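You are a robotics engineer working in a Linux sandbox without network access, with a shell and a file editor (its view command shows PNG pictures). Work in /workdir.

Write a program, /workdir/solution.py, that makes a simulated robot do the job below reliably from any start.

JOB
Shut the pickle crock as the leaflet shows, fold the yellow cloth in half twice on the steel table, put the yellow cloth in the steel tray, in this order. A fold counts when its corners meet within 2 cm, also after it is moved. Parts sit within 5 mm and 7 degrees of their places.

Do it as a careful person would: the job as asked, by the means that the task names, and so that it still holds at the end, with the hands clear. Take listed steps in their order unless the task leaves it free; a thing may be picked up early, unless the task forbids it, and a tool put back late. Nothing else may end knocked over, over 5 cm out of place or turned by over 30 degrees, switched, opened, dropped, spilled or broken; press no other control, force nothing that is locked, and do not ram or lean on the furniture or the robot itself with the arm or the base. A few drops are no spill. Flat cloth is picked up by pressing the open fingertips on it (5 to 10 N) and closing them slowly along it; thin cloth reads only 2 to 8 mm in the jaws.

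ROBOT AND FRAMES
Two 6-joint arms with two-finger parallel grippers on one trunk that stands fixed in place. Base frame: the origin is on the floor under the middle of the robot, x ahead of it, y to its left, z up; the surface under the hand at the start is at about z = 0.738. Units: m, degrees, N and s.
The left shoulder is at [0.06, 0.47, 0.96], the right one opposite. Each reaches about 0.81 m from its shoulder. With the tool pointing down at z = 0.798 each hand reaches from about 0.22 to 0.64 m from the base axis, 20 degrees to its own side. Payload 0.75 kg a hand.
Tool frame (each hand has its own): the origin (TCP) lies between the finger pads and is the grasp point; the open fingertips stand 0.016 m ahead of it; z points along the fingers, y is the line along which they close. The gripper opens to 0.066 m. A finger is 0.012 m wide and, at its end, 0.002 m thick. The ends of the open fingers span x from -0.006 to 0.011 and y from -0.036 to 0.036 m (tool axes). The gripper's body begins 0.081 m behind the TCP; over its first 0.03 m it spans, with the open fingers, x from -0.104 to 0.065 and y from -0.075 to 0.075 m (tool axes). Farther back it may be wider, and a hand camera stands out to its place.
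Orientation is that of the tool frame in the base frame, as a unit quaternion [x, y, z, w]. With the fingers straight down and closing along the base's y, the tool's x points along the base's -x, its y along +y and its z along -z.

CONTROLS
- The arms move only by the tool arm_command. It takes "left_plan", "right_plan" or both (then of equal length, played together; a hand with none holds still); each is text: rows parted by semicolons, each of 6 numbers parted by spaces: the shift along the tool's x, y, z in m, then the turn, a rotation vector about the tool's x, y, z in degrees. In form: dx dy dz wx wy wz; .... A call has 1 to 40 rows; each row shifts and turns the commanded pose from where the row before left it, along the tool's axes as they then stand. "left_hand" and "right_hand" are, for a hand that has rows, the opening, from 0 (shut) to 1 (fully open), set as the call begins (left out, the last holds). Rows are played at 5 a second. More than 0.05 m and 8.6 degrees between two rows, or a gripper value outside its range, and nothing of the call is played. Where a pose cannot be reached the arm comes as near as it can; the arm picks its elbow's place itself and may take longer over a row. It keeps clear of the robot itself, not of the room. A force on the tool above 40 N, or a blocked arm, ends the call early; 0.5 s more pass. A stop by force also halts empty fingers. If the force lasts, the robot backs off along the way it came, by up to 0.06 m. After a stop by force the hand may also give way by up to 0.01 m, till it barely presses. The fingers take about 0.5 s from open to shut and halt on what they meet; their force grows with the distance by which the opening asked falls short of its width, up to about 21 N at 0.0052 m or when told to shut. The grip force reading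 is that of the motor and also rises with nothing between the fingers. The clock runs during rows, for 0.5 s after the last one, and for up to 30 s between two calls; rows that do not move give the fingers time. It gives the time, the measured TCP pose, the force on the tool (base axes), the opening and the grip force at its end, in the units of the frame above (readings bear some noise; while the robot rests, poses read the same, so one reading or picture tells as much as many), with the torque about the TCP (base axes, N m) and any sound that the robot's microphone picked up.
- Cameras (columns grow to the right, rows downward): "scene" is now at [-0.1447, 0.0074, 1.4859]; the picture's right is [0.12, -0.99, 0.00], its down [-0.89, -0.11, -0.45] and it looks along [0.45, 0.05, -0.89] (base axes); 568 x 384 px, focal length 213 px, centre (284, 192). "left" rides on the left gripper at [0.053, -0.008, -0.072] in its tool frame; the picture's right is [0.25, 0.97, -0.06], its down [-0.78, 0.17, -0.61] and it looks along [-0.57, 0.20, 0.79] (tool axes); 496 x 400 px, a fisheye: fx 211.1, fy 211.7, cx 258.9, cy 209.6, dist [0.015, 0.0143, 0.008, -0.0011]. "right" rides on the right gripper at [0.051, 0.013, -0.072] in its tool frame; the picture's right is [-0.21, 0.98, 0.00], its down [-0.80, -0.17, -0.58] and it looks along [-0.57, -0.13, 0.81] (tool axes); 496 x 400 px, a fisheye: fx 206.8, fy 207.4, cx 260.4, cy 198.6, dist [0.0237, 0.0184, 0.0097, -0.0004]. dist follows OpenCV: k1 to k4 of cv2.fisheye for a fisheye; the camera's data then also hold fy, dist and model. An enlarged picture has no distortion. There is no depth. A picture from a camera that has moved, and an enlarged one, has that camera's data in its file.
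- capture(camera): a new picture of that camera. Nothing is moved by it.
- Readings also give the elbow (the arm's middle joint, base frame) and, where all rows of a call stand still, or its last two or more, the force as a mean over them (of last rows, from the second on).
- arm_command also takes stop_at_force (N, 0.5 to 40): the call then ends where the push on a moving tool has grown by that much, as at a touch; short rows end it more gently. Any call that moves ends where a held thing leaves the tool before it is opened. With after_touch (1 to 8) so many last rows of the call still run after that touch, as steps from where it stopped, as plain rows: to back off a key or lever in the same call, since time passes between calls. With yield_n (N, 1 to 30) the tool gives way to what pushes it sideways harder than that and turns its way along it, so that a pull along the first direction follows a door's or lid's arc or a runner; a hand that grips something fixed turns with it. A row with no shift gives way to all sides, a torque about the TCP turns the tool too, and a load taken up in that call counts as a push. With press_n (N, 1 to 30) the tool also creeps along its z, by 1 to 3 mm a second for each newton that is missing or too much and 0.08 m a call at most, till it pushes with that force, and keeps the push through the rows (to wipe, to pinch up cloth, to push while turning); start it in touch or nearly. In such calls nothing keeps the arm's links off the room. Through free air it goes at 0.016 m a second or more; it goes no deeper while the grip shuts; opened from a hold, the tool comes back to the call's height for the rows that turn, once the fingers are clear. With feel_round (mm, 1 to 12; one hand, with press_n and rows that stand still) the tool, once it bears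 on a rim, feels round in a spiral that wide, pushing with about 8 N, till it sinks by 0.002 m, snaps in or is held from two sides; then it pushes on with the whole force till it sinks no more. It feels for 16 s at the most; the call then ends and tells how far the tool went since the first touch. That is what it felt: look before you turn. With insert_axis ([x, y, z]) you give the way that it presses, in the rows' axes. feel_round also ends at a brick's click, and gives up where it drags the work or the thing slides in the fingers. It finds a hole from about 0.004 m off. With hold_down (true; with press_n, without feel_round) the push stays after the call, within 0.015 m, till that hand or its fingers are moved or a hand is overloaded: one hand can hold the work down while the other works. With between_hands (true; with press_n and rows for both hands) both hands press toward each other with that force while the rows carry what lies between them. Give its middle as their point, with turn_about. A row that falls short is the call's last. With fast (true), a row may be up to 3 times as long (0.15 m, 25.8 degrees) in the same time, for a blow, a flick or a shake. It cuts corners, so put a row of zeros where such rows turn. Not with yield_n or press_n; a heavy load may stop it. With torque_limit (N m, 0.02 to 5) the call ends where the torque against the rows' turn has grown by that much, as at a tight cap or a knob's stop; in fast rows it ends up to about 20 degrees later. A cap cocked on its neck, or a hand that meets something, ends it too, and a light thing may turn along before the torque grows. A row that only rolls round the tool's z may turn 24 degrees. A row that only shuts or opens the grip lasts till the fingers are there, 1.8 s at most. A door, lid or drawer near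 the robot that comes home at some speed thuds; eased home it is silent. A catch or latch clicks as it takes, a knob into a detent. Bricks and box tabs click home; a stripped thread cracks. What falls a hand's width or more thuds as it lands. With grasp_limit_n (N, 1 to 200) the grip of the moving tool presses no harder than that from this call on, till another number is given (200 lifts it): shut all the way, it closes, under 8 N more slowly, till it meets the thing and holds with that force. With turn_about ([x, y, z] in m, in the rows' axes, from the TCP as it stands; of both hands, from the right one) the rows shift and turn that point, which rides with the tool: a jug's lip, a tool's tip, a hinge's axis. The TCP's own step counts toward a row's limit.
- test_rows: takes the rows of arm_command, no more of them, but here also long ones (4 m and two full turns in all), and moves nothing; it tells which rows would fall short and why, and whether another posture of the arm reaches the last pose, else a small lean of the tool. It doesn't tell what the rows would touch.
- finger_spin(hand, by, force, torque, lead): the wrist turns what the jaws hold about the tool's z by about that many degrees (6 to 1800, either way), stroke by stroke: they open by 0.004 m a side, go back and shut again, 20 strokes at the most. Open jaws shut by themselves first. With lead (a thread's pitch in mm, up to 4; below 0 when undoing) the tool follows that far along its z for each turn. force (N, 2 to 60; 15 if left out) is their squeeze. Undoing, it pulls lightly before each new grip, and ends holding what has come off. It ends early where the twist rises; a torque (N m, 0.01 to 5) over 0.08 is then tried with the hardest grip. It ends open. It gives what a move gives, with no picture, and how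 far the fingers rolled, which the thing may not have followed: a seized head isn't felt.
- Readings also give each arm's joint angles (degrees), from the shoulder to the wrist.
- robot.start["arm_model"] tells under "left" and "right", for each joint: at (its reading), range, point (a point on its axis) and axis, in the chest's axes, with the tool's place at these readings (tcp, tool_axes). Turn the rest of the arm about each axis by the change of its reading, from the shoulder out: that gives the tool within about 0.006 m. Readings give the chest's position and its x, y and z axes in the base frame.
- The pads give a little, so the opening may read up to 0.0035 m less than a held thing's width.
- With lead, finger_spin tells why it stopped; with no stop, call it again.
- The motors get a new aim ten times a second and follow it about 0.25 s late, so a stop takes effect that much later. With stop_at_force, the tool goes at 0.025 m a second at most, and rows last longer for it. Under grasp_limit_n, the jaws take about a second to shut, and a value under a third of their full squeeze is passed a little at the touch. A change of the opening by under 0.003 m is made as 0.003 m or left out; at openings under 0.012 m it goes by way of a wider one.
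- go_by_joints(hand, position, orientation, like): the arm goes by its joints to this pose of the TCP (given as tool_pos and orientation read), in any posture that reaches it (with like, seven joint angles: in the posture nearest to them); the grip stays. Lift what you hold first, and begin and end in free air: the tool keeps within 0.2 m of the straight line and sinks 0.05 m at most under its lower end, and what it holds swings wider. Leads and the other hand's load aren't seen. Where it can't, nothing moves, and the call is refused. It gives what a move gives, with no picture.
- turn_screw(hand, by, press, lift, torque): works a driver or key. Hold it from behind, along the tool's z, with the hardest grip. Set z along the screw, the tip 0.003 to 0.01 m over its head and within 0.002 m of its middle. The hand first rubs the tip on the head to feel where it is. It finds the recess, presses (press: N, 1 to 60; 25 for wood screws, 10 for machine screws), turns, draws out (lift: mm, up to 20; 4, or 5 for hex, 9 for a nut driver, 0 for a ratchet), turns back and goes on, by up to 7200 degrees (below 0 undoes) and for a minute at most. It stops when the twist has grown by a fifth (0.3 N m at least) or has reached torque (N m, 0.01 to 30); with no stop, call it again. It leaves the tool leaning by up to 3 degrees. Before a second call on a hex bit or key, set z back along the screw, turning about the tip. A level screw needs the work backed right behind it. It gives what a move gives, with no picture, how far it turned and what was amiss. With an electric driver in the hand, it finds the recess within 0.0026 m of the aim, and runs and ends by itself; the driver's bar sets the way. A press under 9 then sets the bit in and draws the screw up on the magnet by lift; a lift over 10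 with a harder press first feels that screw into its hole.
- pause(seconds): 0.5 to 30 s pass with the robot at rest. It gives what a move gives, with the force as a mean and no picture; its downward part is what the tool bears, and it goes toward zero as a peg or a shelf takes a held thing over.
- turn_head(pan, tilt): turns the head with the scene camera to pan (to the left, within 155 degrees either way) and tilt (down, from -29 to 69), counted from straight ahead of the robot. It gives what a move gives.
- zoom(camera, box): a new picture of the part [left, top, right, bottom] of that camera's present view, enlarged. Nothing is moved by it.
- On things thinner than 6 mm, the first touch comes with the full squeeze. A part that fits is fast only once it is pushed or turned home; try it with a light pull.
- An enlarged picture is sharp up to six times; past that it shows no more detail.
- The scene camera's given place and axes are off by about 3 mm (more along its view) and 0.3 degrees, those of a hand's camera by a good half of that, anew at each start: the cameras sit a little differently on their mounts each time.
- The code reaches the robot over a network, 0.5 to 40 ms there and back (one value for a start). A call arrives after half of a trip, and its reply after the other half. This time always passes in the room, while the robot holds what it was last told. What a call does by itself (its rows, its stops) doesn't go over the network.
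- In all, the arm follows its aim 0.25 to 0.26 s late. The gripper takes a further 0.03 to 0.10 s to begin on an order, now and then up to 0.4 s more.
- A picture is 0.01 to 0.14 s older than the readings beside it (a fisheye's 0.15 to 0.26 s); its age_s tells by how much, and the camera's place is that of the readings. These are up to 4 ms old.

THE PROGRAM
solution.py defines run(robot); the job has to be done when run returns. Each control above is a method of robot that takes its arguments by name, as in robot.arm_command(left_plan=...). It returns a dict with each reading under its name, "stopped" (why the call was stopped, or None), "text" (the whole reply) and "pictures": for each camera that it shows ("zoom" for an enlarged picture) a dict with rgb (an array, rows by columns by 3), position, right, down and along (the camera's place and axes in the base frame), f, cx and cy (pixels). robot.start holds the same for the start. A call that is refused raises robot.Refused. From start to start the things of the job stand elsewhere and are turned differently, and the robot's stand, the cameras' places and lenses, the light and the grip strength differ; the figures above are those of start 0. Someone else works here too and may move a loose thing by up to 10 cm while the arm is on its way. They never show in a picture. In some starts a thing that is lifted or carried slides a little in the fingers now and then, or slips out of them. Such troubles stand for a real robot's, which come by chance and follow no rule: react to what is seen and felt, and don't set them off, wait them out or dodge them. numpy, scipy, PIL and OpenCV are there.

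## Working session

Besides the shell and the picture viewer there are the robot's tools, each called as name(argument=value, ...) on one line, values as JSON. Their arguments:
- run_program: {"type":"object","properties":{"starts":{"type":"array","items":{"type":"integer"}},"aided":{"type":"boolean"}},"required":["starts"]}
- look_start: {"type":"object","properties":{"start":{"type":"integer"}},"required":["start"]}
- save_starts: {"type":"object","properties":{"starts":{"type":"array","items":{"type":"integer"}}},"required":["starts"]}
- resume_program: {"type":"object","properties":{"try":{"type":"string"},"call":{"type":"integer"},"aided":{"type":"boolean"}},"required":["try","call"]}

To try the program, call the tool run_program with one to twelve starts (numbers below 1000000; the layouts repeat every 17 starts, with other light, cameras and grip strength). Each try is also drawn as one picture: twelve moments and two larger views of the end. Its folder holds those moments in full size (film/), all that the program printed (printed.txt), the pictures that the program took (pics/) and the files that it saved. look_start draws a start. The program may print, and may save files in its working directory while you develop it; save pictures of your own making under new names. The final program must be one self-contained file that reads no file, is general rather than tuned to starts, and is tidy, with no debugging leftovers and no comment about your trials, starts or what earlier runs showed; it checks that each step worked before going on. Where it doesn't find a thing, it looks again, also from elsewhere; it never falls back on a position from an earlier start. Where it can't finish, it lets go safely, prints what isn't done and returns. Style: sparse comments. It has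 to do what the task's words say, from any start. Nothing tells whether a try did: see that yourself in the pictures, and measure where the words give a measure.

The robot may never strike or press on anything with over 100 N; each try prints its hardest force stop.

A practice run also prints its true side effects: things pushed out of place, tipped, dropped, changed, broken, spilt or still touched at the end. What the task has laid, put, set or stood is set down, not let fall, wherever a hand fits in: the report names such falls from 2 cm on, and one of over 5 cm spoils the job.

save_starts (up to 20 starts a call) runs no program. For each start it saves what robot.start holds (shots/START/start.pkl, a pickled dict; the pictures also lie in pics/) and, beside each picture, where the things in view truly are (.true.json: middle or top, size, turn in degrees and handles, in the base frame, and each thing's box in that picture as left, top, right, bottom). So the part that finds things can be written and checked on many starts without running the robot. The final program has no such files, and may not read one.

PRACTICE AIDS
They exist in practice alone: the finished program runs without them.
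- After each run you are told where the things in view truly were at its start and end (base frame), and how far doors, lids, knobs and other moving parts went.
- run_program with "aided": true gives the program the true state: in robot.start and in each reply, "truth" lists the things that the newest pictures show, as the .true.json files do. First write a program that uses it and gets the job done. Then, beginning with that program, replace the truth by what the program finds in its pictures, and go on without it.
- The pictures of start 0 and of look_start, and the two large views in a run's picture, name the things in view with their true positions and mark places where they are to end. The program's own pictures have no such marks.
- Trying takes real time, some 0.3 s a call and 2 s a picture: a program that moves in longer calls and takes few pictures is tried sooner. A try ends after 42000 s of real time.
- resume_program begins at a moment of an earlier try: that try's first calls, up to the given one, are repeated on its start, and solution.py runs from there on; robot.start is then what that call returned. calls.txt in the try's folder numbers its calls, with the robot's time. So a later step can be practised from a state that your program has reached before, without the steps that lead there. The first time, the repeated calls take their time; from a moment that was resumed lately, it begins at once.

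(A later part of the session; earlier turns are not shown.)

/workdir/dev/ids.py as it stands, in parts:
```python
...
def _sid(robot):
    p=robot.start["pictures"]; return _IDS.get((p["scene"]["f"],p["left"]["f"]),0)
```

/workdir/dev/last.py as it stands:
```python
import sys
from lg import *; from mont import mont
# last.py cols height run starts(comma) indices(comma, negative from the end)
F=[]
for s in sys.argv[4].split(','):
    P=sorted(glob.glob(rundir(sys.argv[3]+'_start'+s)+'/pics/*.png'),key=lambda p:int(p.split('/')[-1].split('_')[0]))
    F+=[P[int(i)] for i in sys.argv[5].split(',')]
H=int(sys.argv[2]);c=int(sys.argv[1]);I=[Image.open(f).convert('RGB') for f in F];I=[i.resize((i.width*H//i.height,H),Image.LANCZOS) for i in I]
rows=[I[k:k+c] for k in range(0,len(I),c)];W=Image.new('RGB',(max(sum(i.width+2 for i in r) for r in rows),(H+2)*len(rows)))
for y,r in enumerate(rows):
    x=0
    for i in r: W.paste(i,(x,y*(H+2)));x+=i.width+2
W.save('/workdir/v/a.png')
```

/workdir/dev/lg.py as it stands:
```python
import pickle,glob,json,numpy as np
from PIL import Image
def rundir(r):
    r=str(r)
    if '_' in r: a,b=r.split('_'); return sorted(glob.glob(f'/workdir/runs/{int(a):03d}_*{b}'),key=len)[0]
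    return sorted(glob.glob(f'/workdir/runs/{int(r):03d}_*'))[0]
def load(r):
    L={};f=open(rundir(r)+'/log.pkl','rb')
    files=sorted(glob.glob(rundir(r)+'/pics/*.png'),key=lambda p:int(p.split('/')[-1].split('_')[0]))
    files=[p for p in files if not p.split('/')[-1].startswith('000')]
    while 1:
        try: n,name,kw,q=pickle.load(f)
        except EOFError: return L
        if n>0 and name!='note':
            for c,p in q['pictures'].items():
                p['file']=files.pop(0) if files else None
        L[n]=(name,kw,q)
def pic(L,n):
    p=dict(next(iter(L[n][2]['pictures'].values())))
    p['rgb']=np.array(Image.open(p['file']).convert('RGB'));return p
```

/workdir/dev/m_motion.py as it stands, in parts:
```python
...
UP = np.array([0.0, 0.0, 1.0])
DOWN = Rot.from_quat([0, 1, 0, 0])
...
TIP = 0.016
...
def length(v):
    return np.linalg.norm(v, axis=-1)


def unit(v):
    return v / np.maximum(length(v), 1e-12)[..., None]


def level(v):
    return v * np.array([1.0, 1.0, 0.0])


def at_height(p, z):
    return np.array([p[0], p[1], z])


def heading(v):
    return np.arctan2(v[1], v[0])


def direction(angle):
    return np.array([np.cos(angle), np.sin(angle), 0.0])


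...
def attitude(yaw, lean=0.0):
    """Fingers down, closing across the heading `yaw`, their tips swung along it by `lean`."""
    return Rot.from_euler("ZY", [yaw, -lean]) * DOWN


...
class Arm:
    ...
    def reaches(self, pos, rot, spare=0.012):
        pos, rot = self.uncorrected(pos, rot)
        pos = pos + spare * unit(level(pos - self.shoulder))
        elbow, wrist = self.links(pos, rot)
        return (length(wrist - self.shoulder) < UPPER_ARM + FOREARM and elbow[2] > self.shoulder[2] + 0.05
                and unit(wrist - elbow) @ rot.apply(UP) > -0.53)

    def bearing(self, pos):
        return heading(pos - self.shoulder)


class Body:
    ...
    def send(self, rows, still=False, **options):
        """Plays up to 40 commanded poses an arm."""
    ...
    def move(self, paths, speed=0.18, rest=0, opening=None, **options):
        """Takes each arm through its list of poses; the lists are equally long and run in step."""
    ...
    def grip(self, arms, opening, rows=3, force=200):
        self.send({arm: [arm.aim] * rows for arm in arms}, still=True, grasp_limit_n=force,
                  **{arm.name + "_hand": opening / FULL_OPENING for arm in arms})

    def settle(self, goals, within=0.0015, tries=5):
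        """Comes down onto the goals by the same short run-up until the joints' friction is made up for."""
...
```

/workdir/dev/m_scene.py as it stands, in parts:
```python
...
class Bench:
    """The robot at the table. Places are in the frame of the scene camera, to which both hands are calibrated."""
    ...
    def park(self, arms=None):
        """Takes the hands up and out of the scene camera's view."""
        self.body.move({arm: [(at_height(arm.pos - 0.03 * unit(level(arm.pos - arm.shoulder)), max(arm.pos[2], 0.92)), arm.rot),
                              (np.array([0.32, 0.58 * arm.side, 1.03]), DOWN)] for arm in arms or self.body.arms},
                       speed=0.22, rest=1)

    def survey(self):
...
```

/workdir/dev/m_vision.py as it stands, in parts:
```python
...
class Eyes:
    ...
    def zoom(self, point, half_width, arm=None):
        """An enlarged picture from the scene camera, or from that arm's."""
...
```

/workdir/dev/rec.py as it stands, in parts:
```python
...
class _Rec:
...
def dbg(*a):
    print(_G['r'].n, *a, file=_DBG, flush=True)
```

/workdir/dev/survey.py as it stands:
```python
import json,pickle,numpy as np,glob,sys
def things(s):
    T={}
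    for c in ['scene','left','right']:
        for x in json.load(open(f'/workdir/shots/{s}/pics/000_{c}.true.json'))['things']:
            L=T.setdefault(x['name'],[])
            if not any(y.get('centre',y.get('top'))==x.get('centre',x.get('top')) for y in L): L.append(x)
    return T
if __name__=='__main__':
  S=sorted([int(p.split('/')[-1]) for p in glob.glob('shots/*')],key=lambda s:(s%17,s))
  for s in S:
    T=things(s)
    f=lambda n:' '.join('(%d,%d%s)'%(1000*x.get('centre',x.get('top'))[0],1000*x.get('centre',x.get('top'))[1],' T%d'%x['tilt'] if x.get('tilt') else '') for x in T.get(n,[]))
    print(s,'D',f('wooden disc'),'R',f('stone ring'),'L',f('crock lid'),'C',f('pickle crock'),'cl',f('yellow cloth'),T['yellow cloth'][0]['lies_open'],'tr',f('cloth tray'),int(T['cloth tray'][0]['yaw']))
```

```bash
cd /workdir/dev; ls ../runs | tail -30; ./dd 17 0 17 34 51 68; cat t10.py; cat a14.py
```

```text
010_start17
010_start2
010_start21
010_start22
010_start6
010_start9
011_start0
011_start3
011_start4
012_start0
012_start4
013_start0
014_start0
014_start3
015_start0
015_start17
015_start34
015_start51
015_start68
016_start12
016_start14
016_start17
016_start22
016_start29
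016_start34
017_start0
017_start17
017_start34
017_start51
017_start68
== 0
35 shut [302 173   1] [ 277 -224    6] [ 572 -231    1] [577 143   1] [7.6 0. ]
40 placed [272 179   1] [ 294 -213    6] [ 531 -107    1] [284 146  15] [2.4 0. ]
45 end [272 179   1] [ 293 -213    6] [ 535 -107    1] [285 159  20] [25.4 25.1]
45 MISS [ 13. -20.  19.] [242. 106.  -5.]
== 17
36 shut [304 157   1] [ 287 -238    6] [ 561 -231    1] [578 132   1] [3.2 0. ]
41 placed [195 116 -74] [ 347 -220    6] [ 520 -105    9] [264 133   5] [2.7 0. ]
46 end [194 116 -75] [ 347 -221    6] [ 523 -103   10] [264 133   9] [24.8 25. ]
46 MISS [70. 17. 85.] [176. 118.   4.]
== 34
37 shut [302 167   1] [ 282 -227    6] [ 560 -223    1] [574 140   1] [3.2 0. ]
38 STOP stopped in row 5 (right hand): the held thing left the tool; the commanded pose is now the measured one
== 51
38 shut [303 161   1] [ 288 -233    5] [ 568 -232    1] [581 146   1] [1.4 0. ]
39 STOP stopped in row 5 (right hand): the held thing left the tool; the commanded pose is now the measured one
== 68
36 shut [293 156   1] [ 276 -240    5] [ 573 -239    1] [588 138   1] [0. 0.]
37 STOP stopped in row 4 (left hand): the held thing left the tool; the commanded pose is now the measured one
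def run(robot):
    x=X(robot);b=x.b;l,r=b.arms
    b.move({a:[(np.array([.45,.2*a.side,.9]),DOWN)] for a in b.arms})
    rng=np.random.default_rng(x.sid)
    for k in range(7):
        x.B.eyes.zoom(x.corners().mean(0),.26);C=x.corners();u=unit(level(C[3]+C[2]-C[0]-C[1]));v=np.cross(UP,u)
        far={l:C[3],r:C[2]};op=rng.choice([.03,.045,.06]);lean=rng.choice([10,28]);inx=rng.choice([.006,.018,.03]);iny=op/2+rng.choice([.003,.015]);F=rng.choice([4,8,12]);grip=rng.choice([6,60])
        G={a:x.tool(at_height(far[a]-inx*u-a.side*iny*v,x.z),attitude(heading(u),np.radians(lean))) for a in b.arms}
        G={a:g for a,g in G.items() if a.reaches(g[0]+.05*UP,g[1]) and a.reaches(*g)}
        if not G: continue
        x.pinch(G,op,F,int(grip));b.grip(G,0,2);w=[a.width for a in G];z=[(a.pos-G[a][0])[2] for a in G]
        b.move({a:[(p+[-.005,0,.05],R)] for a,(p,R) in G.items()},speed=.1,rest=2);x.B.eyes.zoom(x.corners().mean(0),.26);C=x.corners()
        dbg(f'op {op} lean {lean} in {inx} {iny-op/2:.3f} F {F} grip {grip}',x.F,'z',np.array(z)*1000,'w',np.array(w)*1000,np.array([a.width for a in G])*1000,'h',(C[[3,2],2]-x.z)*1000)
        b.move({a:[(p+[0,a.side*.012,.012],R)] for a,(p,R) in G.items()},speed=.1);b.grip(G,.066)
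        b.move({a:[(p+[0,0,.06],R)] for a,(p,R) in G.items()})
from env import *
import sys
L=load(sys.argv[1]);A=[Arm(h,L[0][2]) for h in HANDS]
for n,(name,kw,q) in L.items():
    if name!='arm_command': continue
    out=[]
    for a in A:
        h=a.name
        for row in kw.get(h+'_plan','0 0 0 0 0 0').split(';'):
            v=np.array(row.split(),float);p,R=a.aim;a.aim=(p+R.apply(v[:3]),R*Rot.from_rotvec(v[3:],degrees=True))
        a.read(q);out+=[h[0],(a.pos*1000).round().astype(int),((a.pos-a.aim[0])*1000).round().astype(int),(a.rot*a.aim[1].inv()).as_rotvec(degrees=True),np.round(q[h+'_wrist_force']).astype(int),round(a.width*1000,1)]
    if int(sys.argv[2])<=n<=int(sys.argv[3]): print(n,*out,kw.get('left_hand',kw.get('right_hand','')))
```

View /workdir/start0/pics/000_scene.png

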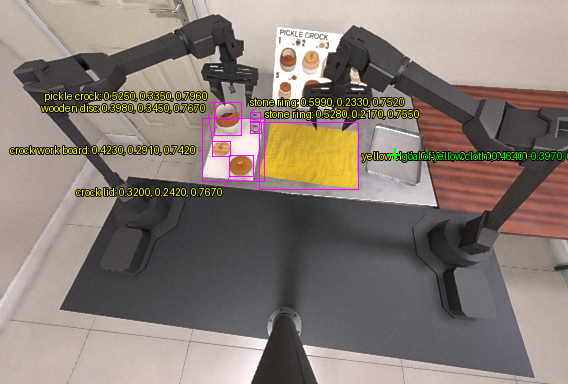

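```bash
cd /workdir/dev; python a14.py 17_start0 23 40; echo; python a14.py 17_start34 23 38; ./dd 16 17 34 | cut -c1-200
```

```text
24 l [577 135 817] [-1  2  0] [-0.   0.5 -0.2] [-5  4  1] 30.0 r [ 557 -232  812] [-4 -1 -2] [ 0.5  1.1 -0.2] [-4 -2  2] 30.0 0.45454545454545453
25 l [580 132 775] [ 2 -2  4] [-0.2 -0.1 -0.3] [0 0 2] 30.0 r [ 560 -228  770] [-1  2  2] [0.8 0.5 0.1] [-1 -1  1] 30.0 
26 l [578 134 771] [ 2 -2  3] [-0.2  0.1 -0.3] [-1  0  2] 30.0 r [ 561 -230  769] [-1  3  2] [0.8 0.5 0.1] [-1 -1  1] 30.0 
27 l [578 134 768] [ 2 -1  4] [-0.2  0.1 -0.4] [-2  2  1] 30.0 r [ 561 -230  764] [-1  3  2] [0.8 0.6 0.1] [-2 -1  1] 30.0 
28 l [578 134 764] [ 2 -2  4] [-0.2  0.1 -0.4] [-2  1  2] 30.0 r [ 561 -230  760] [-1  3  1] [0.8 0.5 0.1] [-2 -1  1] 30.0 
29 l [578 135 759] [ 1 -1  3] [-0.1  0.2 -0.3] [-2  2  2] 30.0 r [ 561 -229  758] [-1  3  3] [0.8 0.4 0.3] [-2 -2  4] 30.0 
30 l [578 134 758] [ 2 -2  6] [-0.2 -0.1 -0.3] [-5  4  4] 30.0 r [ 564 -228  757] [ 5  6 11] [ 1.2 -0.7  0.2] [1 0 8] 30.0 
31 l [581 133 758] [ 7 -4 12] [-0.8 -1.1 -0.5] [ 1 -1  8] 30.0 r [ 565 -228  757] [ 8  7 14] [ 1.5 -1.1  0.3] [ 1  1 12] 30.0 
32 l [582 133 758] [ 9 -6 16] [-0.8 -1.6 -0.5] [ 2 -3 12] 30.0 r [ 565 -228  757] [ 8  7 14] [ 1.5 -1.1  0.3] [ 1  1 11] 30.0 
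33 l [583 134 758] [10 -5 16] [-1.1 -1.8 -0.2] [ 3 -3 10] 9.5 r [ 566 -231  757] [ 9  4 14] [ 1.6 -1.3 -0.1] [ 0 -2 11] 0.0 0.0
34 l [582 134 758] [10 -4 16] [-1.  -1.7  0. ] [ 1  0 10] 7.6 r [ 566 -231  757] [ 9  4 14] [ 1.6 -1.3 -0.1] [ 0 -1 11] 0.0 0.0
36 l [446 127 871] [ 1  1 -8] [0.7 0.5 0.2] [ 3 -4 -1] 2.4 r [ 433 -213  874] [ 1  0 -5] [ 0.2  0.9 -0.1] [ 4  2 -2] 0.0 
38 l [283 149 774] [ 7 -2  5] [-0.5 -0.9  0.3] [ 1 -1  2] 2.4 r [ 308 -186  776] [3 4 5] [ 0.8 -0.4 -0.1] [1 0 2] 0.0 

24 l [566 139 818] [ 0  5 -1] [0.5 0.4 0.6] [-5  4  2] 30.0 r [ 544 -222  821] [-6  3  0] [0.6 0.8 0. ] [-4 -1  1] 30.0 0.45454545454545453
25 l [567 134 775] [0 0 1] [0.3 0.3 0.1] [-4  1  1] 30.0 r [ 550 -223  777] [0 3 3] [ 0.9  0.3 -0.3] [-2  0  2] 30.0 
26 l [567 134 775] [0 0 1] [0.3 0.3 0.1] [-3  1  2] 30.0 r [ 551 -223  776] [1 4 4] [ 1.   0.1 -0.3] [ 0 -1  1] 30.0 
27 l [567 134 775] [0 0 1] [0.3 0.3 0.1] [-3  2  2] 30.0 r [ 551 -225  775] [2 4 4] [ 1.  -0.  -0.3] [0 0 1] 30.0 
28 l [567 134 770] [0 0 1] [0.3 0.3 0.1] [-2  1  1] 30.0 r [ 550 -225  770] [2 4 4] [ 1.  -0.  -0.3] [1 1 1] 30.0 
29 l [567 134 766] [0 0 1] [0.3 0.3 0.1] [-3  1  2] 30.0 r [ 551 -225  767] [2 4 4] [ 1.1 -0.  -0.3] [ 0 -1  1] 30.0 
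30 l [567 134 762] [0 0 0] [0.3 0.2 0.1] [-3  2  1] 30.0 r [ 551 -225  762] [2 4 4] [ 1.  -0.  -0.3] [-1  0  1] 30.0 
31 l [568 134 760] [1 0 3] [ 0.2  0.1 -0. ] [-3  2  3] 30.0 r [ 550 -225  759] [1 4 4] [ 1.  -0.  -0.3] [0 0 1] 30.0 
32 l [570 132 760] [ 7 -4 11] [-0.6 -1.1  0.1] [ 1 -1  9] 30.0 r [ 551 -224  758] [2 4 7] [ 1.1 -0.3 -0.4] [-2  0  5] 30.0 
33 l [571 132 760] [ 9 -6 15] [-0.8 -1.4  0.3] [ 2 -1 10] 30.0 r [ 554 -223  757] [ 7  7 13] [ 1.5 -1.1 -0.4] [1 1 8] 30.0 
34 l [571 132 760] [ 9 -6 15] [-0.8 -1.4  0.3] [ 2 -2  9] 30.0 r [ 554 -223  757] [10  8 16] [ 1.8 -1.6 -0.5] [ 0  0 11] 30.0 
35 l [570 129 760] [ 8 -9 15] [-1.2 -1.6 -0.1] [ 1 -1  9] 3.2 r [ 554 -222  758] [ 9  9 16] [ 1.9 -1.7 -0.4] [ 0  1 11] 0.0 0.0
36 l [570 129 760] [ 8 -9 15] [-1.2 -1.6 -0.1] [ 1 -1 10] 3.2 r [ 554 -222  758] [ 9  9 16] [ 1.9 -1.7 -0.4] [ 0  0 12] 0.0 0.0
38 l [555 125 804] [120  -1 -79] [ 0.8  0.7 -0.1] [1 0 0] 2.0 r [ 536 -216  806] [116  -3 -75] [0.7 0.8 0.4] [0 0 0] 0.0 
== 17
22 off [ 1.9 -5.7  2.2]
38 op 0.06 lean 28 in 0.006 0.003 F 8 grip 60 [8.2, 9.3] z [6.  3.3] w [4.4 9.7] [2.1 6.9] h [14. 39.]
40 STOP ["left hand out of reach, approached as far as the arm can: row 1 (row 1: the arm can't take that pose from this posture; short by 0.0 m and 4.0 degrees)"]
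== 34
22 off [0.4 1.1 0. ]
36 op 0.03 lean 10 in 0.006 0.015 F 4 grip 6 [3.9] z [-1.8] w [0.] [0.] h [1. 1.]
53 op 0.03 lean 28 in 0.006 0.003 F 4 grip 60 [4.3, 4.2] z [4.6 0.8] w [1.6 0. ] [0. 0.] h [1. 1.]
70 op 0.03 lean 28 in 0.018 0.015 F 8 grip 60 [8.8, 7.4] z [4.6 1. ] w [7.4 0. ] [7.2 0. ] h [28.  1.]
88 op 0.045 lean 28 in 0.006 0.015 F 12 grip 60 [11.1, 11.4] z [4.3 1. ] w [3.4 2.8] [2.8 2.8] h [14. 21.]
105 op 0.045 lean 28 in 0.006 0.003 F 12 grip 60 [11.4, 11.7] z [4.4 0.7] w [2.4 4.8] [2.4 5. ] h [16. 27.]
107 STOP ["left hand out of reach, approached as far as the arm can: row 1 (row 1: the arm can't take that pose from this posture; short by 0.0 m and 4.0 degrees)"]
```

```bash
cd /workdir/dev; python - <<'E'
from survey import things
import numpy as np
np.set_printoptions(precision=3,suppress=True)
for s in range(17):
    T=things(s)
    c=T['yellow cloth']; 
    print(s,(np.array(c['own_corners'])[:,:2]*1000).astype(int).tolist(),'tray',(np.array(T['steel tray']['centre'][:2])*1000).astype(int) if 'steel tray' in T else None,round(T['steel tray'].get('turn',T['steel tray'].get('yaw',0))) if 'steel tray' in T else None,'crock',(np.array(T['pickle crock']['centre'][:2])*1000).astype(int) if 'pickle crock' in T else None,'board',(np.array(T['crock work board']['centre'][:2])*1000).astype(int))
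print(T['yellow cloth']);print(T['steel tray']);print(T.get('cloth tray'))
E
./dd 15 0 17 34 51 68 | grep -E "==|MISS|end"
```

```text
== 0
50 end [[281, 180, 1], [306, -214, 6], [550, -78, 1], [305, 184, 28]] [29.7, 29.7]
== 17
49 end [[302, 155, 1], [264, -237, 1], [294, -228, 5], [332, 146, 13]] [30.4, 30.200000000000003]
== 34
== 51
50 end [[337, 149, 1], [266, -241, 3], [291, -242, 12], [582, -13, 1]] [30.099999999999998, 29.7]
== 68
50 end [[335, 139, 1], [267, -251, 1], [314, -230, 7], [562, -45, 1]] [29.6, 29.6]Traceback (most recent call last):
  File "<stdin>", line 7, in <module>
TypeError: list indices must be integers or slices, not str
```

```bash
cd /workdir/dev; python last.py 3 400 17 0 -4,-2,-1
```

```text
(no output)
```

View /workdir/v/a.png

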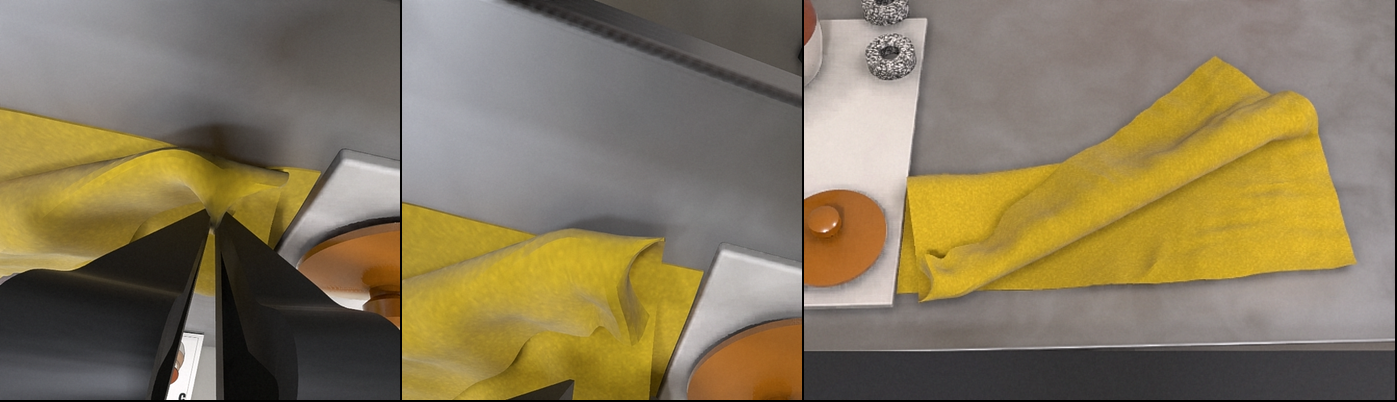

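```bash
cd /workdir/dev; python - <<'E'
from survey import things
import numpy as np
np.set_printoptions(precision=3,suppress=True)
for s in range(17):
    T={t['name']:t for t in things(s)}
    c=T['yellow cloth']; 
    f=lambda n:(np.array(T[n]['centre'][:2])*1000).astype(int) if n in T else None
    print(s,(np.array(c['own_corners'])[:,:2]*1000).astype(int).tolist(),'tray',f('steel tray'),'crock',f('pickle crock'),'board',f('crock work board'))
print(T['yellow cloth']);print(T['steel tray']);print(T.get('cloth tray'))
E
```

```text
Traceback (most recent call last):
  File "<stdin>", line 5, in <module>
TypeError: string indices must be integers, not 'str'
```

```bash
cd /workdir/dev; cat survey.py | head -20; python - <<'E'
from survey import things
import numpy as np
np.set_printoptions(precision=3,suppress=True)
for s in range(17):
    L=things(s)
    L=[t for t in L if isinstance(t,dict) and 'name' in t] or None
    if L is None: print(type(things(s)),str(things(s))[:600]);break
E
```

```text
import json,pickle,numpy as np,glob,sys
def things(s):
    T={}
    for c in ['scene','left','right']:
        for x in json.load(open(f'/workdir/shots/{s}/pics/000_{c}.true.json'))['things']:
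            L=T.setdefault(x['name'],[])
            if not any(y.get('centre',y.get('top'))==x.get('centre',x.get('top')) for y in L): L.append(x)
    return T
if __name__=='__main__':
  S=sorted([int(p.split('/')[-1]) for p in glob.glob('shots/*')],key=lambda s:(s%17,s))
  for s in S:
    T=things(s)
    f=lambda n:' '.join('(%d,%d%s)'%(1000*x.get('centre',x.get('top'))[0],1000*x.get('centre',x.get('top'))[1],' T%d'%x['tilt'] if x.get('tilt') else '') for x in T.get(n,[]))
    print(s,'D',f('wooden disc'),'R',f('stone ring'),'L',f('crock lid'),'C',f('pickle crock'),'cl',f('yellow cloth'),T['yellow cloth'][0]['lies_open'],'tr',f('cloth tray'),int(T['cloth tray'][0]['yaw']))
<class 'dict'> {'wooden disc': [{'name': 'wooden disc', 'centre': [0.398, 0.345, 0.767], 'size': [0.077, 0.077, 0.041], 'yaw': -89.0, 'tilt': 0, 'foot_top_z': [0.746, 0.787], 'box': [212, 141, 230, 156]}], 'stone ring': [{'name': 'stone ring', 'centre': [0.528, 0.217, 0.755], 'size': [0.048, 0.048, 0.017], 'yaw': -78.0, 'tilt': 0, 'foot_top_z': [0.746, 0.763], 'box': [250, 122, 261, 133]}, {'name': 'stone ring', 'centre': [0.599, 0.233, 0.752], 'size': [0.048, 0.048, 0.017], 'yaw': -84.0, 'tilt': 15, 'foot_top_z': [0.738, 0.767], 'box': [250, 112, 260, 121]}], 'crock lid': [{'name': 'crock lid', 'centre': [0
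```

```bash
cd /workdir/dev; python - <<'E'
from survey import things
import numpy as np
for s in range(17):
    T=things(s)
    c=T['yellow cloth'][0]
    f=lambda n:' '.join('(%d,%d)'%(1000*x['centre'][0],1000*x['centre'][1]) for x in T.get(n,[]))
    print(s,str((np.array(c['own_corners'])[:,:2]*1000).astype(int).tolist()).replace(' ',''),'tray',f('cloth tray'),int(T['cloth tray'][0]['yaw']),'C',f('pickle crock'),'B',f('crock work board'),int(T['crock work board'][0]['yaw']),'D',f('wooden disc'),'R',f('stone ring'),'L',f('crock lid'))
print(T['yellow cloth']);print(T.get('steel tray'));print(T.get('cloth tray'))
E
```

```text
Traceback (most recent call last):
  File "<stdin>", line 7, in <module>
  File "<stdin>", line 6, in <lambda>
  File "<stdin>", line 6, in <genexpr>
KeyError: 'centre'
```

```bash
cd /workdir/dev; cat > lay.py <<'E'
from survey import things
import numpy as np
for s in range(17):
    T=things(s)
    c=T['yellow cloth'][0]
    f=lambda n:' '.join('(%d,%d)'%tuple(1000*np.array(x.get('centre',x.get('top'))[:2])) for x in T.get(n,[]))
    print(s,str((np.array(c['own_corners'])[:,:2]*1000).astype(int).tolist()).replace(' ',''),'T',f('cloth tray'),int(T['cloth tray'][0]['yaw']),'C',f('pickle crock'),'B',f('crock work board'),int(T['crock work board'][0]['yaw']),'D',f('wooden disc'),'R',f('stone ring'),'L',f('crock lid'))
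E
python lay.py; python -c "
from survey import things
T=things(0);print(T['yellow cloth']);print(T.get('steel tray'));print(T.get('cloth tray'))"
```

```text
0 [[290,163],[270,-233],[568,-244],[584,153]] T (464,-397) -103 C (525,335) B (423,291) -89 D (398,345) R (528,217) (599,233) L (320,242)
1 [[306,135],[509,-113],[602,-261],[603,138]] T (442,-417) -91 C (549,316) B (446,274) -90 D (422,330) R (445,195) (554,188) L (342,228)
2 [[287,134],[271,-264],[393,-135],[582,124]] T (421,-400) -85 C (533,304) B (429,266) -92 D (351,365) R (422,167) (685,168) L (323,223)
3 [[351,224],[387,-171],[683,-141],[644,254]] T (548,-275) -81 C (553,429) B (454,379) -85 D (399,475) R (506,306) (570,290) L (355,323)
4 [[394,175],[422,-221],[719,-196],[687,200]] T (581,-352) -100 C (576,382) B (478,330) -85 D (449,383) R (465,249) (652,248) L (379,274)
5 [[312,130],[324,-267],[622,-254],[606,143]] T (458,-400) -92 C (526,334) B (426,285) -86 D (353,369) R (469,216) (568,213) L (326,231)
6 [[380,129],[412,-267],[709,-239],[676,150]] T (577,-367) -89 C (566,339) B (468,287) -84 D (354,387) R (524,215) (597,224) L (369,231)
7 [[332,136],[366,-259],[663,-231],[626,165]] T (502,-391) -77 C (555,336) B (456,285) -85 D (340,374) R (484,213) (572,192) L (357,229)
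8 [[352,189],[342,-207],[640,-211],[647,186]] T (502,-330) -88 C (586,376) B (483,334) -90 D (459,389) R (471,257) (642,259) L (379,287)
9 [[296,83],[258,-312],[555,-337],[590,59]] T (423,-456) -94 C (552,239) B (446,207) -95 D (426,297) R (441,129) (627,124) L (338,170)
10 [[281,248],[319,-146],[615,-114],[574,281]] T (457,-294) -89 C (508,462) B (411,408) -83 D (352,491) R (457,341) (591,335) L (313,350)
11 [[315,163],[285,-232],[582,-251],[609,146]] T (466,-378) -105 C  B (477,297) -94 D (419,402) R (464,201) (698,210) L (370,258)
12 [[313,261],[285,-135],[582,-153],[607,244]] T (449,-284) -106 C (600,421) B (493,390) -96 D (475,447) R (501,300) (732,301) L (385,355)
13 [[250,122],[263,-275],[561,-261],[544,136]] T (453,-405) -96 C (495,321) B (394,275) -88 D (327,364) R (470,175) (600,150) L (292,224)
14 [[251,197],[220,-198],[517,-218],[545,178]] T (372,-345) -84 C (527,359) B (422,323) -93 D (376,424) R (636,227) (467,240) L (315,282)
15 [[240,195],[259,-201],[556,-184],[535,213]] T (423,-313) -85 C (506,396) B (404,350) -88 D (378,405) R (437,264) (518,269) L (302,300)
16 [[376,194],[355,-202],[653,-215],[670,183]] T (503,-324) -89 C (627,373) B (523,333) -91 D (464,429) R (560,260) (733,344) L (418,288)
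[{'name': 'yellow cloth', 'centre': [0.428, -0.04, 0.739], 'corners': [[0.27, -0.233, 0.743], [0.568, -0.244, 0.739], [0.584, 0.153, 0.739], [0.29, 0.163, 0.739]], 'top_z': 0.746, 'own_corners': [[0.29, 0.163, 0.739], [0.27, -0.233, 0.743], [0.568, -0.244, 0.739], [0.584, 0.153, 0.739]], 'lies_open': 1.0, 'box': [259, 122, 358, 189]}]
None
[{'name': 'cloth tray', 'top': [0.464, -0.397, 0.742], 'size': [0.204, 0.269], 'yaw': -103.0}]
```

```bash
cd /workdir/dev; cat > x.py <<'E'

import traceback
class X:
    def __init__(s,robot):
        s.sid=_sid(robot);s.var=s.sid//17;s.r=_Rec(robot);s.B=Bench(s.r);s.b=s.B.body;s.B.survey();s.z=s.B.table
        s.off=s.B.board-s.r.T['crock work board']['centre']-[0,0,.004]
    def corners(s): return np.array(s.r.T['yellow cloth']['own_corners'])+s.off
    def look(s):
        s.B.eyes.zoom(np.array(s.r.T['yellow cloth']['centre'])+[0,0,.02],.26);return s.corners()
    def snap(s,tag,arms=()):
        for a in arms: s.B.eyes.zoom(a.pos+a.rot.apply(UP)*TIP,.06,a)
        dbg(tag,*((s.look()-s.z*UP)*1000).astype(int),np.array([a.width*1000 for a in s.b.arms]))
    def st(s,tag,G): dbg(tag,*[f'{a.name[0]} {(a.pos-G[a][0])*1000} F {a.push} w {a.width*1000:.1f}' for a in G])
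    def tool(s,tip,R): return tip-R.apply([.007,0,TIP]),R
    def press(s,G,op,force):
        b=s.b
        b.move({a:[(p+.05*UP,R)] for a,(p,R) in G.items()},opening=op)
        b.settle({a:(p+.014*UP,R) for a,(p,R) in G.items()},.0025,3)
        free={a:a.push for a in G}
        for i in range(12):
            rows={}
            for a,(p,R) in G.items():
                f=a.push-free[a];tilt=(R*a.rot.inv()).as_rotvec()
                if f<1: d=-max(.004,a.pos[2]-p[2])*UP
                else: d=-max(force-f,0)/1000*(UP+.7*direction(a.bearing(a.pos)))
                if f<force-1 or length(tilt[:2])>.005: rows[a]=[(a.aim[0]+d*k,Rot.from_rotvec(tilt*k)*a.aim[1]) for k in (1/3,2/3,1,1,1)]
            if not rows: break
            b.send(rows)
        s.F=[round(a.push-free[a],1) for a in G];s.its=i
    def pinch(s,G,op,force=9.5,grip=6):
        s.press(G,op,force)
        s.b.grip(G,0,10,grip);s.b.grip(G,0,2)
def run(robot):
    try: main(X(robot))
    except Exception: dbg(traceback.format_exc()[-700:])
E
cat > t13.py <<'E'
def main(x):
    b=x.b;l,r=b.arms
    b.move({a:[(np.array([.45,.2*a.side,.9]),DOWN)] for a in b.arms})
    rng=np.random.default_rng(x.sid);op=[.03,.045][x.var%2]
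    rolls={a:rng.permutation([-2.4,-1.2,0,1.2,2.4]) for a in b.arms}
    for k in range(5):
      for a in b.arms:
        C=x.look();n,f=(C[0],C[3]) if a is l else (C[1],C[2]);u=unit(level(f-n));v=np.cross(UP,u)
        tip=at_height(n+u*(.04,.2,.12,.07,.17)[k]-a.side*v*(op/2+(.015,.015,.015,.1,.1)[k]),x.z)
        R=Rot.from_rotvec(u*np.radians(rolls[a][k]))*attitude(heading(u),np.radians(15));G={a:x.tool(tip,R)}
        if tip[0]<.31 or not a.reaches(G[a][0]+.05*UP,R): continue
        x.pinch(G,op,10);p=G[a][0]
        dbg(a.name[0],op,'roll',rolls[a][k],'w',round(a.width*1000,1),'k',k,'F',x.F,x.its,'d',(a.pos-p)*1000,(a.rot*R.inv()).as_rotvec(degrees=True))
        b.grip(G,op,4)
        b.move({a:[(p+[0,0,.06],R)]})
    x.B.park();x.snap('end')
E
./mk t13.py
```

```text
(no output)
```

run_program(starts=[0,17,13,30,10,27,15,26], aided=true)

```text
start 0: the program ran to its end; ended at 219 s after 138 calls; force stops 0; side effects: none; picture: runs/018_start0/film.png
truly, at the start (base frame, m): wooden disc middle [0.398, 0.345, 0.767], turned -89.0 degrees; stone ring middle [0.528, 0.217, 0.755], turned -78.0 degrees; stone ring middle [0.599, 0.233, 0.752], turned -84.0 degrees; crock lid middle [0.32, 0.242, 0.767], turned -89.0 degrees; yellow cloth middle [0.428, -0.04, 0.739], its own corners [[0.29, 0.163, 0.739], [0.27, -0.233, 0.743], [0.568, -0.244, 0.739], [0.584, 0.153, 0.739]], 100% lying open; steel table top [0.585, -0.041, 0.738], turned -89.0 degrees; cloth tray top [0.464, -0.397, 0.742], turned -103.0 degrees; crock work board middle [0.423, 0.291, 0.742], turned -89.0 degrees; pickle crock middle [0.525, 0.335, 0.796], turned -89.0 degrees
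truly, at the end (base frame, m): wooden disc middle [0.398, 0.345, 0.767], turned -89.0 degrees; stone ring middle [0.528, 0.217, 0.755], turned -78.0 degrees; stone ring middle [0.599, 0.233, 0.752], turned -84.0 degrees; crock lid middle [0.32, 0.242, 0.767], turned -89.0 degrees; yellow cloth middle [0.428, -0.021, 0.739], its own corners [[0.296, 0.182, 0.739], [0.274, -0.213, 0.744], [0.565, -0.228, 0.739], [0.586, 0.171, 0.739]], 99% lying open; steel table top [0.585, -0.041, 0.738], turned -89.0 degrees; cloth tray top [0.464, -0.397, 0.742], turned -103.0 degrees; steel tray middle [0.464, -0.397, 0.749], turned -103.0 degrees; pickle crock middle [0.525, 0.335, 0.796], turned -89.0 degrees; crock work board middle [0.423, 0.291, 0.742], turned -89.0 degrees

start 17: the program ran to its end; ended at 158 s after 104 calls; force stops 1, the hardest at 88 N; side effects: drying cloth is still touched; picture: runs/018_start17/film.png
truly, at the start (base frame, m): wooden disc middle [0.398, 0.345, 0.767], turned -89.0 degrees; stone ring middle [0.528, 0.217, 0.755], turned -78.0 degrees; stone ring middle [0.599, 0.233, 0.752], turned -84.0 degrees; crock lid middle [0.32, 0.242, 0.767], turned -89.0 degrees; yellow cloth middle [0.428, -0.04, 0.739], its own corners [[0.29, 0.163, 0.739], [0.27, -0.233, 0.743], [0.568, -0.244, 0.739], [0.584, 0.153, 0.739]], 100% lying open; steel table top [0.585, -0.041, 0.738], turned -89.0 degrees; cloth tray top [0.464, -0.397, 0.742], turned -103.0 degrees; crock work board middle [0.423, 0.291, 0.742], turned -89.0 degrees; pickle crock middle [0.525, 0.335, 0.796], turned -89.0 degrees; steel tray middle [0.464, -0.397, 0.749], turned -103.0 degrees
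truly, at the end (base frame, m): wooden disc middle [0.398, 0.345, 0.767], turned -89.0 degrees; stone ring middle [0.528, 0.217, 0.755], turned -78.0 degrees; stone ring middle [0.599, 0.233, 0.752], turned -84.0 degrees; crock lid middle [0.32, 0.242, 0.767], turned -89.0 degrees; yellow cloth middle [0.419, -0.016, 0.74], its own corners [[0.291, 0.182, 0.739], [0.251, -0.192, 0.745], [0.543, -0.23, 0.739], [0.586, 0.166, 0.739]], 98% lying open; steel table top [0.585, -0.041, 0.738], turned -89.0 degrees; crock work board middle [0.423, 0.291, 0.742], turned -89.0 degrees; pickle crock middle [0.525, 0.335, 0.796], turned -89.0 degrees; steel tray middle [0.464, -0.397, 0.749], turned -103.0 degrees; pickle crock leaflet middle [0.78, -0.05, 0.871], turned -95.0 degrees

start 13: the program ran to its end; ended at 186 s after 122 calls; force stops 0; side effects: none; picture: runs/018_start13/film.png
truly, at the start (base frame, m): wooden disc middle [0.327, 0.364, 0.776], turned 174.0 degrees; stone ring middle [0.47, 0.175, 0.764], turned 171.0 degrees; stone ring middle [0.6, 0.15, 0.756], turned -88.0 degrees; crock lid middle [0.292, 0.224, 0.776], turned -88.0 degrees; yellow cloth middle [0.404, -0.069, 0.748], its own corners [[0.25, 0.122, 0.748], [0.263, -0.275, 0.752], [0.561, -0.261, 0.748], [0.544, 0.136, 0.748]], 100% lying open; steel table top [0.562, -0.053, 0.747], turned -88.0 degrees; cloth tray top [0.453, -0.405, 0.751], turned -96.0 degrees; crock work board middle [0.394, 0.275, 0.751], turned -88.0 degrees; pickle crock middle [0.495, 0.321, 0.805], turned -88.0 degrees
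truly, at the end (base frame, m): wooden disc middle [0.327, 0.364, 0.776], turned 174.0 degrees; stone ring middle [0.47, 0.175, 0.764], turned 171.0 degrees; stone ring middle [0.6, 0.15, 0.756], turned -88.0 degrees; crock lid middle [0.292, 0.224, 0.776], turned -88.0 degrees; yellow cloth middle [0.404, -0.042, 0.749], its own corners [[0.254, 0.146, 0.748], [0.281, -0.249, 0.752], [0.569, -0.203, 0.748], [0.537, 0.155, 0.748]], 92% lying open; steel table top [0.562, -0.053, 0.747], turned -88.0 degrees; cloth tray top [0.453, -0.405, 0.751], turned -96.0 degrees; steel tray middle [0.453, -0.405, 0.758], turned -96.0 degrees; pickle crock middle [0.495, 0.321, 0.805], turned -88.0 degrees; crock work board middle [0.394, 0.275, 0.751], turned -88.0 degrees

start 30: the program ran to its end; ended at 197 s after 121 calls; force stops 0; side effects: none; picture: runs/018_start30/film.png
truly, at the start (base frame, m): wooden disc middle [0.327, 0.364, 0.776], turned 174.0 degrees; stone ring middle [0.47, 0.175, 0.764], turned 171.0 degrees; stone ring middle [0.6, 0.15, 0.756], turned -88.0 degrees; crock lid middle [0.292, 0.224, 0.776], turned -88.0 degrees; yellow cloth middle [0.404, -0.069, 0.748], its own corners [[0.25, 0.122, 0.748], [0.263, -0.275, 0.752], [0.561, -0.261, 0.748], [0.544, 0.136, 0.748]], 100% lying open; steel table top [0.562, -0.053, 0.747], turned -88.0 degrees; cloth tray top [0.453, -0.405, 0.751], turned -96.0 degrees; pickle crock middle [0.495, 0.322, 0.805], turned -88.0 degrees; crock work board middle [0.394, 0.275, 0.751], turned -88.0 degrees; steel tray middle [0.453, -0.405, 0.758], turned -96.0 degrees
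truly, at the end (base frame, m): wooden disc middle [0.327, 0.364, 0.776], turned 174.0 degrees; stone ring middle [0.47, 0.175, 0.764], turned 171.0 degrees; stone ring middle [0.6, 0.15, 0.756], turned -88.0 degrees; crock lid middle [0.292, 0.224, 0.776], turned -88.0 degrees; yellow cloth middle [0.404, -0.04, 0.749], its own corners [[0.261, 0.16, 0.748], [0.252, -0.234, 0.753], [0.548, -0.242, 0.748], [0.554, 0.156, 0.748]], 100% lying open; steel table top [0.562, -0.053, 0.747], turned -88.0 degrees; cloth tray top [0.453, -0.405, 0.751], turned -96.0 degrees; steel tray middle [0.453, -0.405, 0.758], turned -96.0 degrees; pickle crock middle [0.495, 0.322, 0.805], turned -88.0 degrees; crock work board middle [0.394, 0.275, 0.751], turned -88.0 degrees

start 10: the program ran to its end; ended at 235 s after 148 calls; force stops 0; side effects: none; picture: runs/018_start10/film.png
truly, at the start (base frame, m): wooden disc middle [0.352, 0.491, 0.768], turned -148.0 degrees; stone ring middle [0.457, 0.341, 0.756], turned -83.0 degrees; stone ring middle [0.591, 0.335, 0.755], turned -127.0 degrees; crock lid middle [0.313, 0.35, 0.768], turned -83.0 degrees; yellow cloth middle [0.447, 0.067, 0.74], its own corners [[0.281, 0.248, 0.74], [0.319, -0.146, 0.744], [0.615, -0.114, 0.74], [0.574, 0.281, 0.741]], 100% lying open; steel table top [0.603, 0.094, 0.74], turned -83.0 degrees; cloth tray top [0.457, -0.294, 0.743], turned -89.0 degrees; pickle crock middle [0.508, 0.462, 0.797], turned -83.0 degrees; crock work board middle [0.411, 0.408, 0.743], turned -83.0 degrees; steel tray middle [0.457, -0.294, 0.75], turned -89.0 degrees
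truly, at the end (base frame, m): wooden disc middle [0.352, 0.491, 0.768], turned -148.0 degrees; stone ring middle [0.457, 0.341, 0.756], turned -83.0 degrees; stone ring middle [0.591, 0.335, 0.755], turned -127.0 degrees; crock lid middle [0.313, 0.35, 0.768], turned -83.0 degrees; yellow cloth middle [0.437, 0.084, 0.741], its own corners [[0.286, 0.272, 0.74], [0.3, -0.119, 0.747], [0.582, -0.112, 0.74], [0.574, 0.287, 0.741]], 99% lying open; steel table top [0.603, 0.094, 0.74], turned -83.0 degrees; cloth tray top [0.457, -0.294, 0.743], turned -89.0 degrees; pickle crock middle [0.508, 0.462, 0.797], turned -83.0 degrees; crock work board middle [0.411, 0.408, 0.743], turned -83.0 degrees; steel tray middle [0.457, -0.294, 0.75], turned -89.0 degrees

start 27: the program ran to its end; ended at 239 s after 145 calls; force stops 0; side effects: none; picture: runs/018_start27/film.png
truly, at the start (base frame, m): wooden disc middle [0.352, 0.491, 0.768], turned -148.0 degrees; stone ring middle [0.457, 0.341, 0.756], turned -83.0 degrees; stone ring middle [0.591, 0.335, 0.755], turned -127.0 degrees; crock lid middle [0.313, 0.35, 0.768], turned -83.0 degrees; yellow cloth middle [0.447, 0.067, 0.74], its own corners [[0.281, 0.248, 0.74], [0.319, -0.146, 0.744], [0.615, -0.114, 0.74], [0.574, 0.281, 0.741]], 100% lying open; steel table top [0.603, 0.094, 0.74], turned -83.0 degrees; cloth tray top [0.457, -0.294, 0.743], turned -89.0 degrees; pickle crock middle [0.508, 0.462, 0.797], turned -83.0 degrees; crock work board middle [0.411, 0.408, 0.743], turned -83.0 degrees
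truly, at the end (base frame, m): wooden disc middle [0.352, 0.491, 0.768], turned -148.0 degrees; stone ring middle [0.457, 0.341, 0.756], turned -83.0 degrees; stone ring middle [0.591, 0.335, 0.755], turned -127.0 degrees; crock lid middle [0.313, 0.35, 0.768], turned -83.0 degrees; yellow cloth middle [0.442, 0.089, 0.741], its own corners [[0.291, 0.276, 0.74], [0.306, -0.115, 0.745], [0.599, -0.103, 0.74], [0.58, 0.294, 0.74]], 99% lying open; steel table top [0.603, 0.094, 0.74], turned -83.0 degrees; cloth tray top [0.457, -0.294, 0.743], turned -89.0 degrees; pickle crock middle [0.508, 0.462, 0.797], turned -83.0 degrees; crock work board middle [0.411, 0.408, 0.743], turned -83.0 degrees; steel tray middle [0.457, -0.294, 0.75], turned -89.0 degrees

start 15: the program ran to its end; ended at 193 s after 123 calls; force stops 0; side effects: none; picture: runs/018_start15/film.png
truly, at the start (base frame, m): wooden disc middle [0.378, 0.405, 0.765], turned -88.0 degrees; stone ring middle [0.437, 0.264, 0.753], turned -109.0 degrees; stone ring middle [0.518, 0.269, 0.753], turned -73.0 degrees; crock lid middle [0.302, 0.3, 0.765], turned -88.0 degrees; yellow cloth middle [0.397, 0.006, 0.737], its own corners [[0.24, 0.195, 0.737], [0.259, -0.201, 0.741], [0.556, -0.184, 0.737], [0.535, 0.213, 0.738]], 100% lying open; steel table top [0.572, 0.021, 0.736], turned -88.0 degrees; cloth tray top [0.423, -0.313, 0.74], turned -85.0 degrees; pickle crock middle [0.506, 0.396, 0.794], turned -88.0 degrees; crock work board middle [0.404, 0.35, 0.74], turned -88.0 degrees; steel tray middle [0.423, -0.313, 0.747], turned -85.0 degrees
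truly, at the end (base frame, m): wooden disc middle [0.378, 0.405, 0.765], turned -88.0 degrees; stone ring middle [0.437, 0.264, 0.753], turned -109.0 degrees; stone ring middle [0.518, 0.269, 0.753], turned -73.0 degrees; crock lid middle [0.302, 0.3, 0.765], turned -88.0 degrees; yellow cloth middle [0.402, 0.001, 0.738], its own corners [[0.264, 0.198, 0.737], [0.261, -0.199, 0.742], [0.546, -0.193, 0.737], [0.546, 0.198, 0.737]], 98% lying open; steel table top [0.572, 0.021, 0.736], turned -88.0 degrees; cloth tray top [0.423, -0.313, 0.74], turned -85.0 degrees; pickle crock middle [0.506, 0.396, 0.794], turned -88.0 degrees; crock work board middle [0.404, 0.35, 0.74], turned -88.0 degrees; steel tray middle [0.423, -0.313, 0.747], turned -85.0 degrees

start 26: the program ran to its end; ended at 192 s after 124 calls; force stops 0; side effects: none; picture: runs/018_start26/film.png
truly, at the start (base frame, m): wooden disc middle [0.426, 0.297, 0.767], turned -110.0 degrees; stone ring middle [0.441, 0.129, 0.755], turned -9.0 degrees; stone ring middle [0.627, 0.124, 0.751], turned 57.0 degrees; crock lid middle [0.338, 0.17, 0.767], turned -95.0 degrees; yellow cloth middle [0.425, -0.126, 0.739], its own corners [[0.296, 0.083, 0.739], [0.258, -0.312, 0.743], [0.555, -0.337, 0.739], [0.59, 0.059, 0.74]], 100% lying open; steel table top [0.569, -0.141, 0.738], turned -95.0 degrees; cloth tray top [0.423, -0.456, 0.742], turned -94.0 degrees; crock work board middle [0.446, 0.207, 0.742], turned -95.0 degrees; pickle crock middle [0.552, 0.239, 0.796], turned -95.0 degrees; steel tray middle [0.423, -0.456, 0.749], turned -94.0 degrees
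truly, at the end (base frame, m): wooden disc middle [0.426, 0.297, 0.767], turned -110.0 degrees; stone ring middle [0.441, 0.129, 0.755], turned -9.0 degrees; stone ring middle [0.627, 0.124, 0.751], turned 57.0 degrees; crock lid middle [0.338, 0.17, 0.767], turned -95.0 degrees; yellow cloth middle [0.439, -0.114, 0.74], its own corners [[0.315, 0.089, 0.739], [0.278, -0.282, 0.742], [0.57, -0.311, 0.739], [0.595, 0.063, 0.74]], 92% lying open; steel table top [0.569, -0.141, 0.738], turned -95.0 degrees; cloth tray top [0.423, -0.456, 0.742], turned -94.0 degrees; steel tray middle [0.423, -0.456, 0.749], turned -94.0 degrees
```

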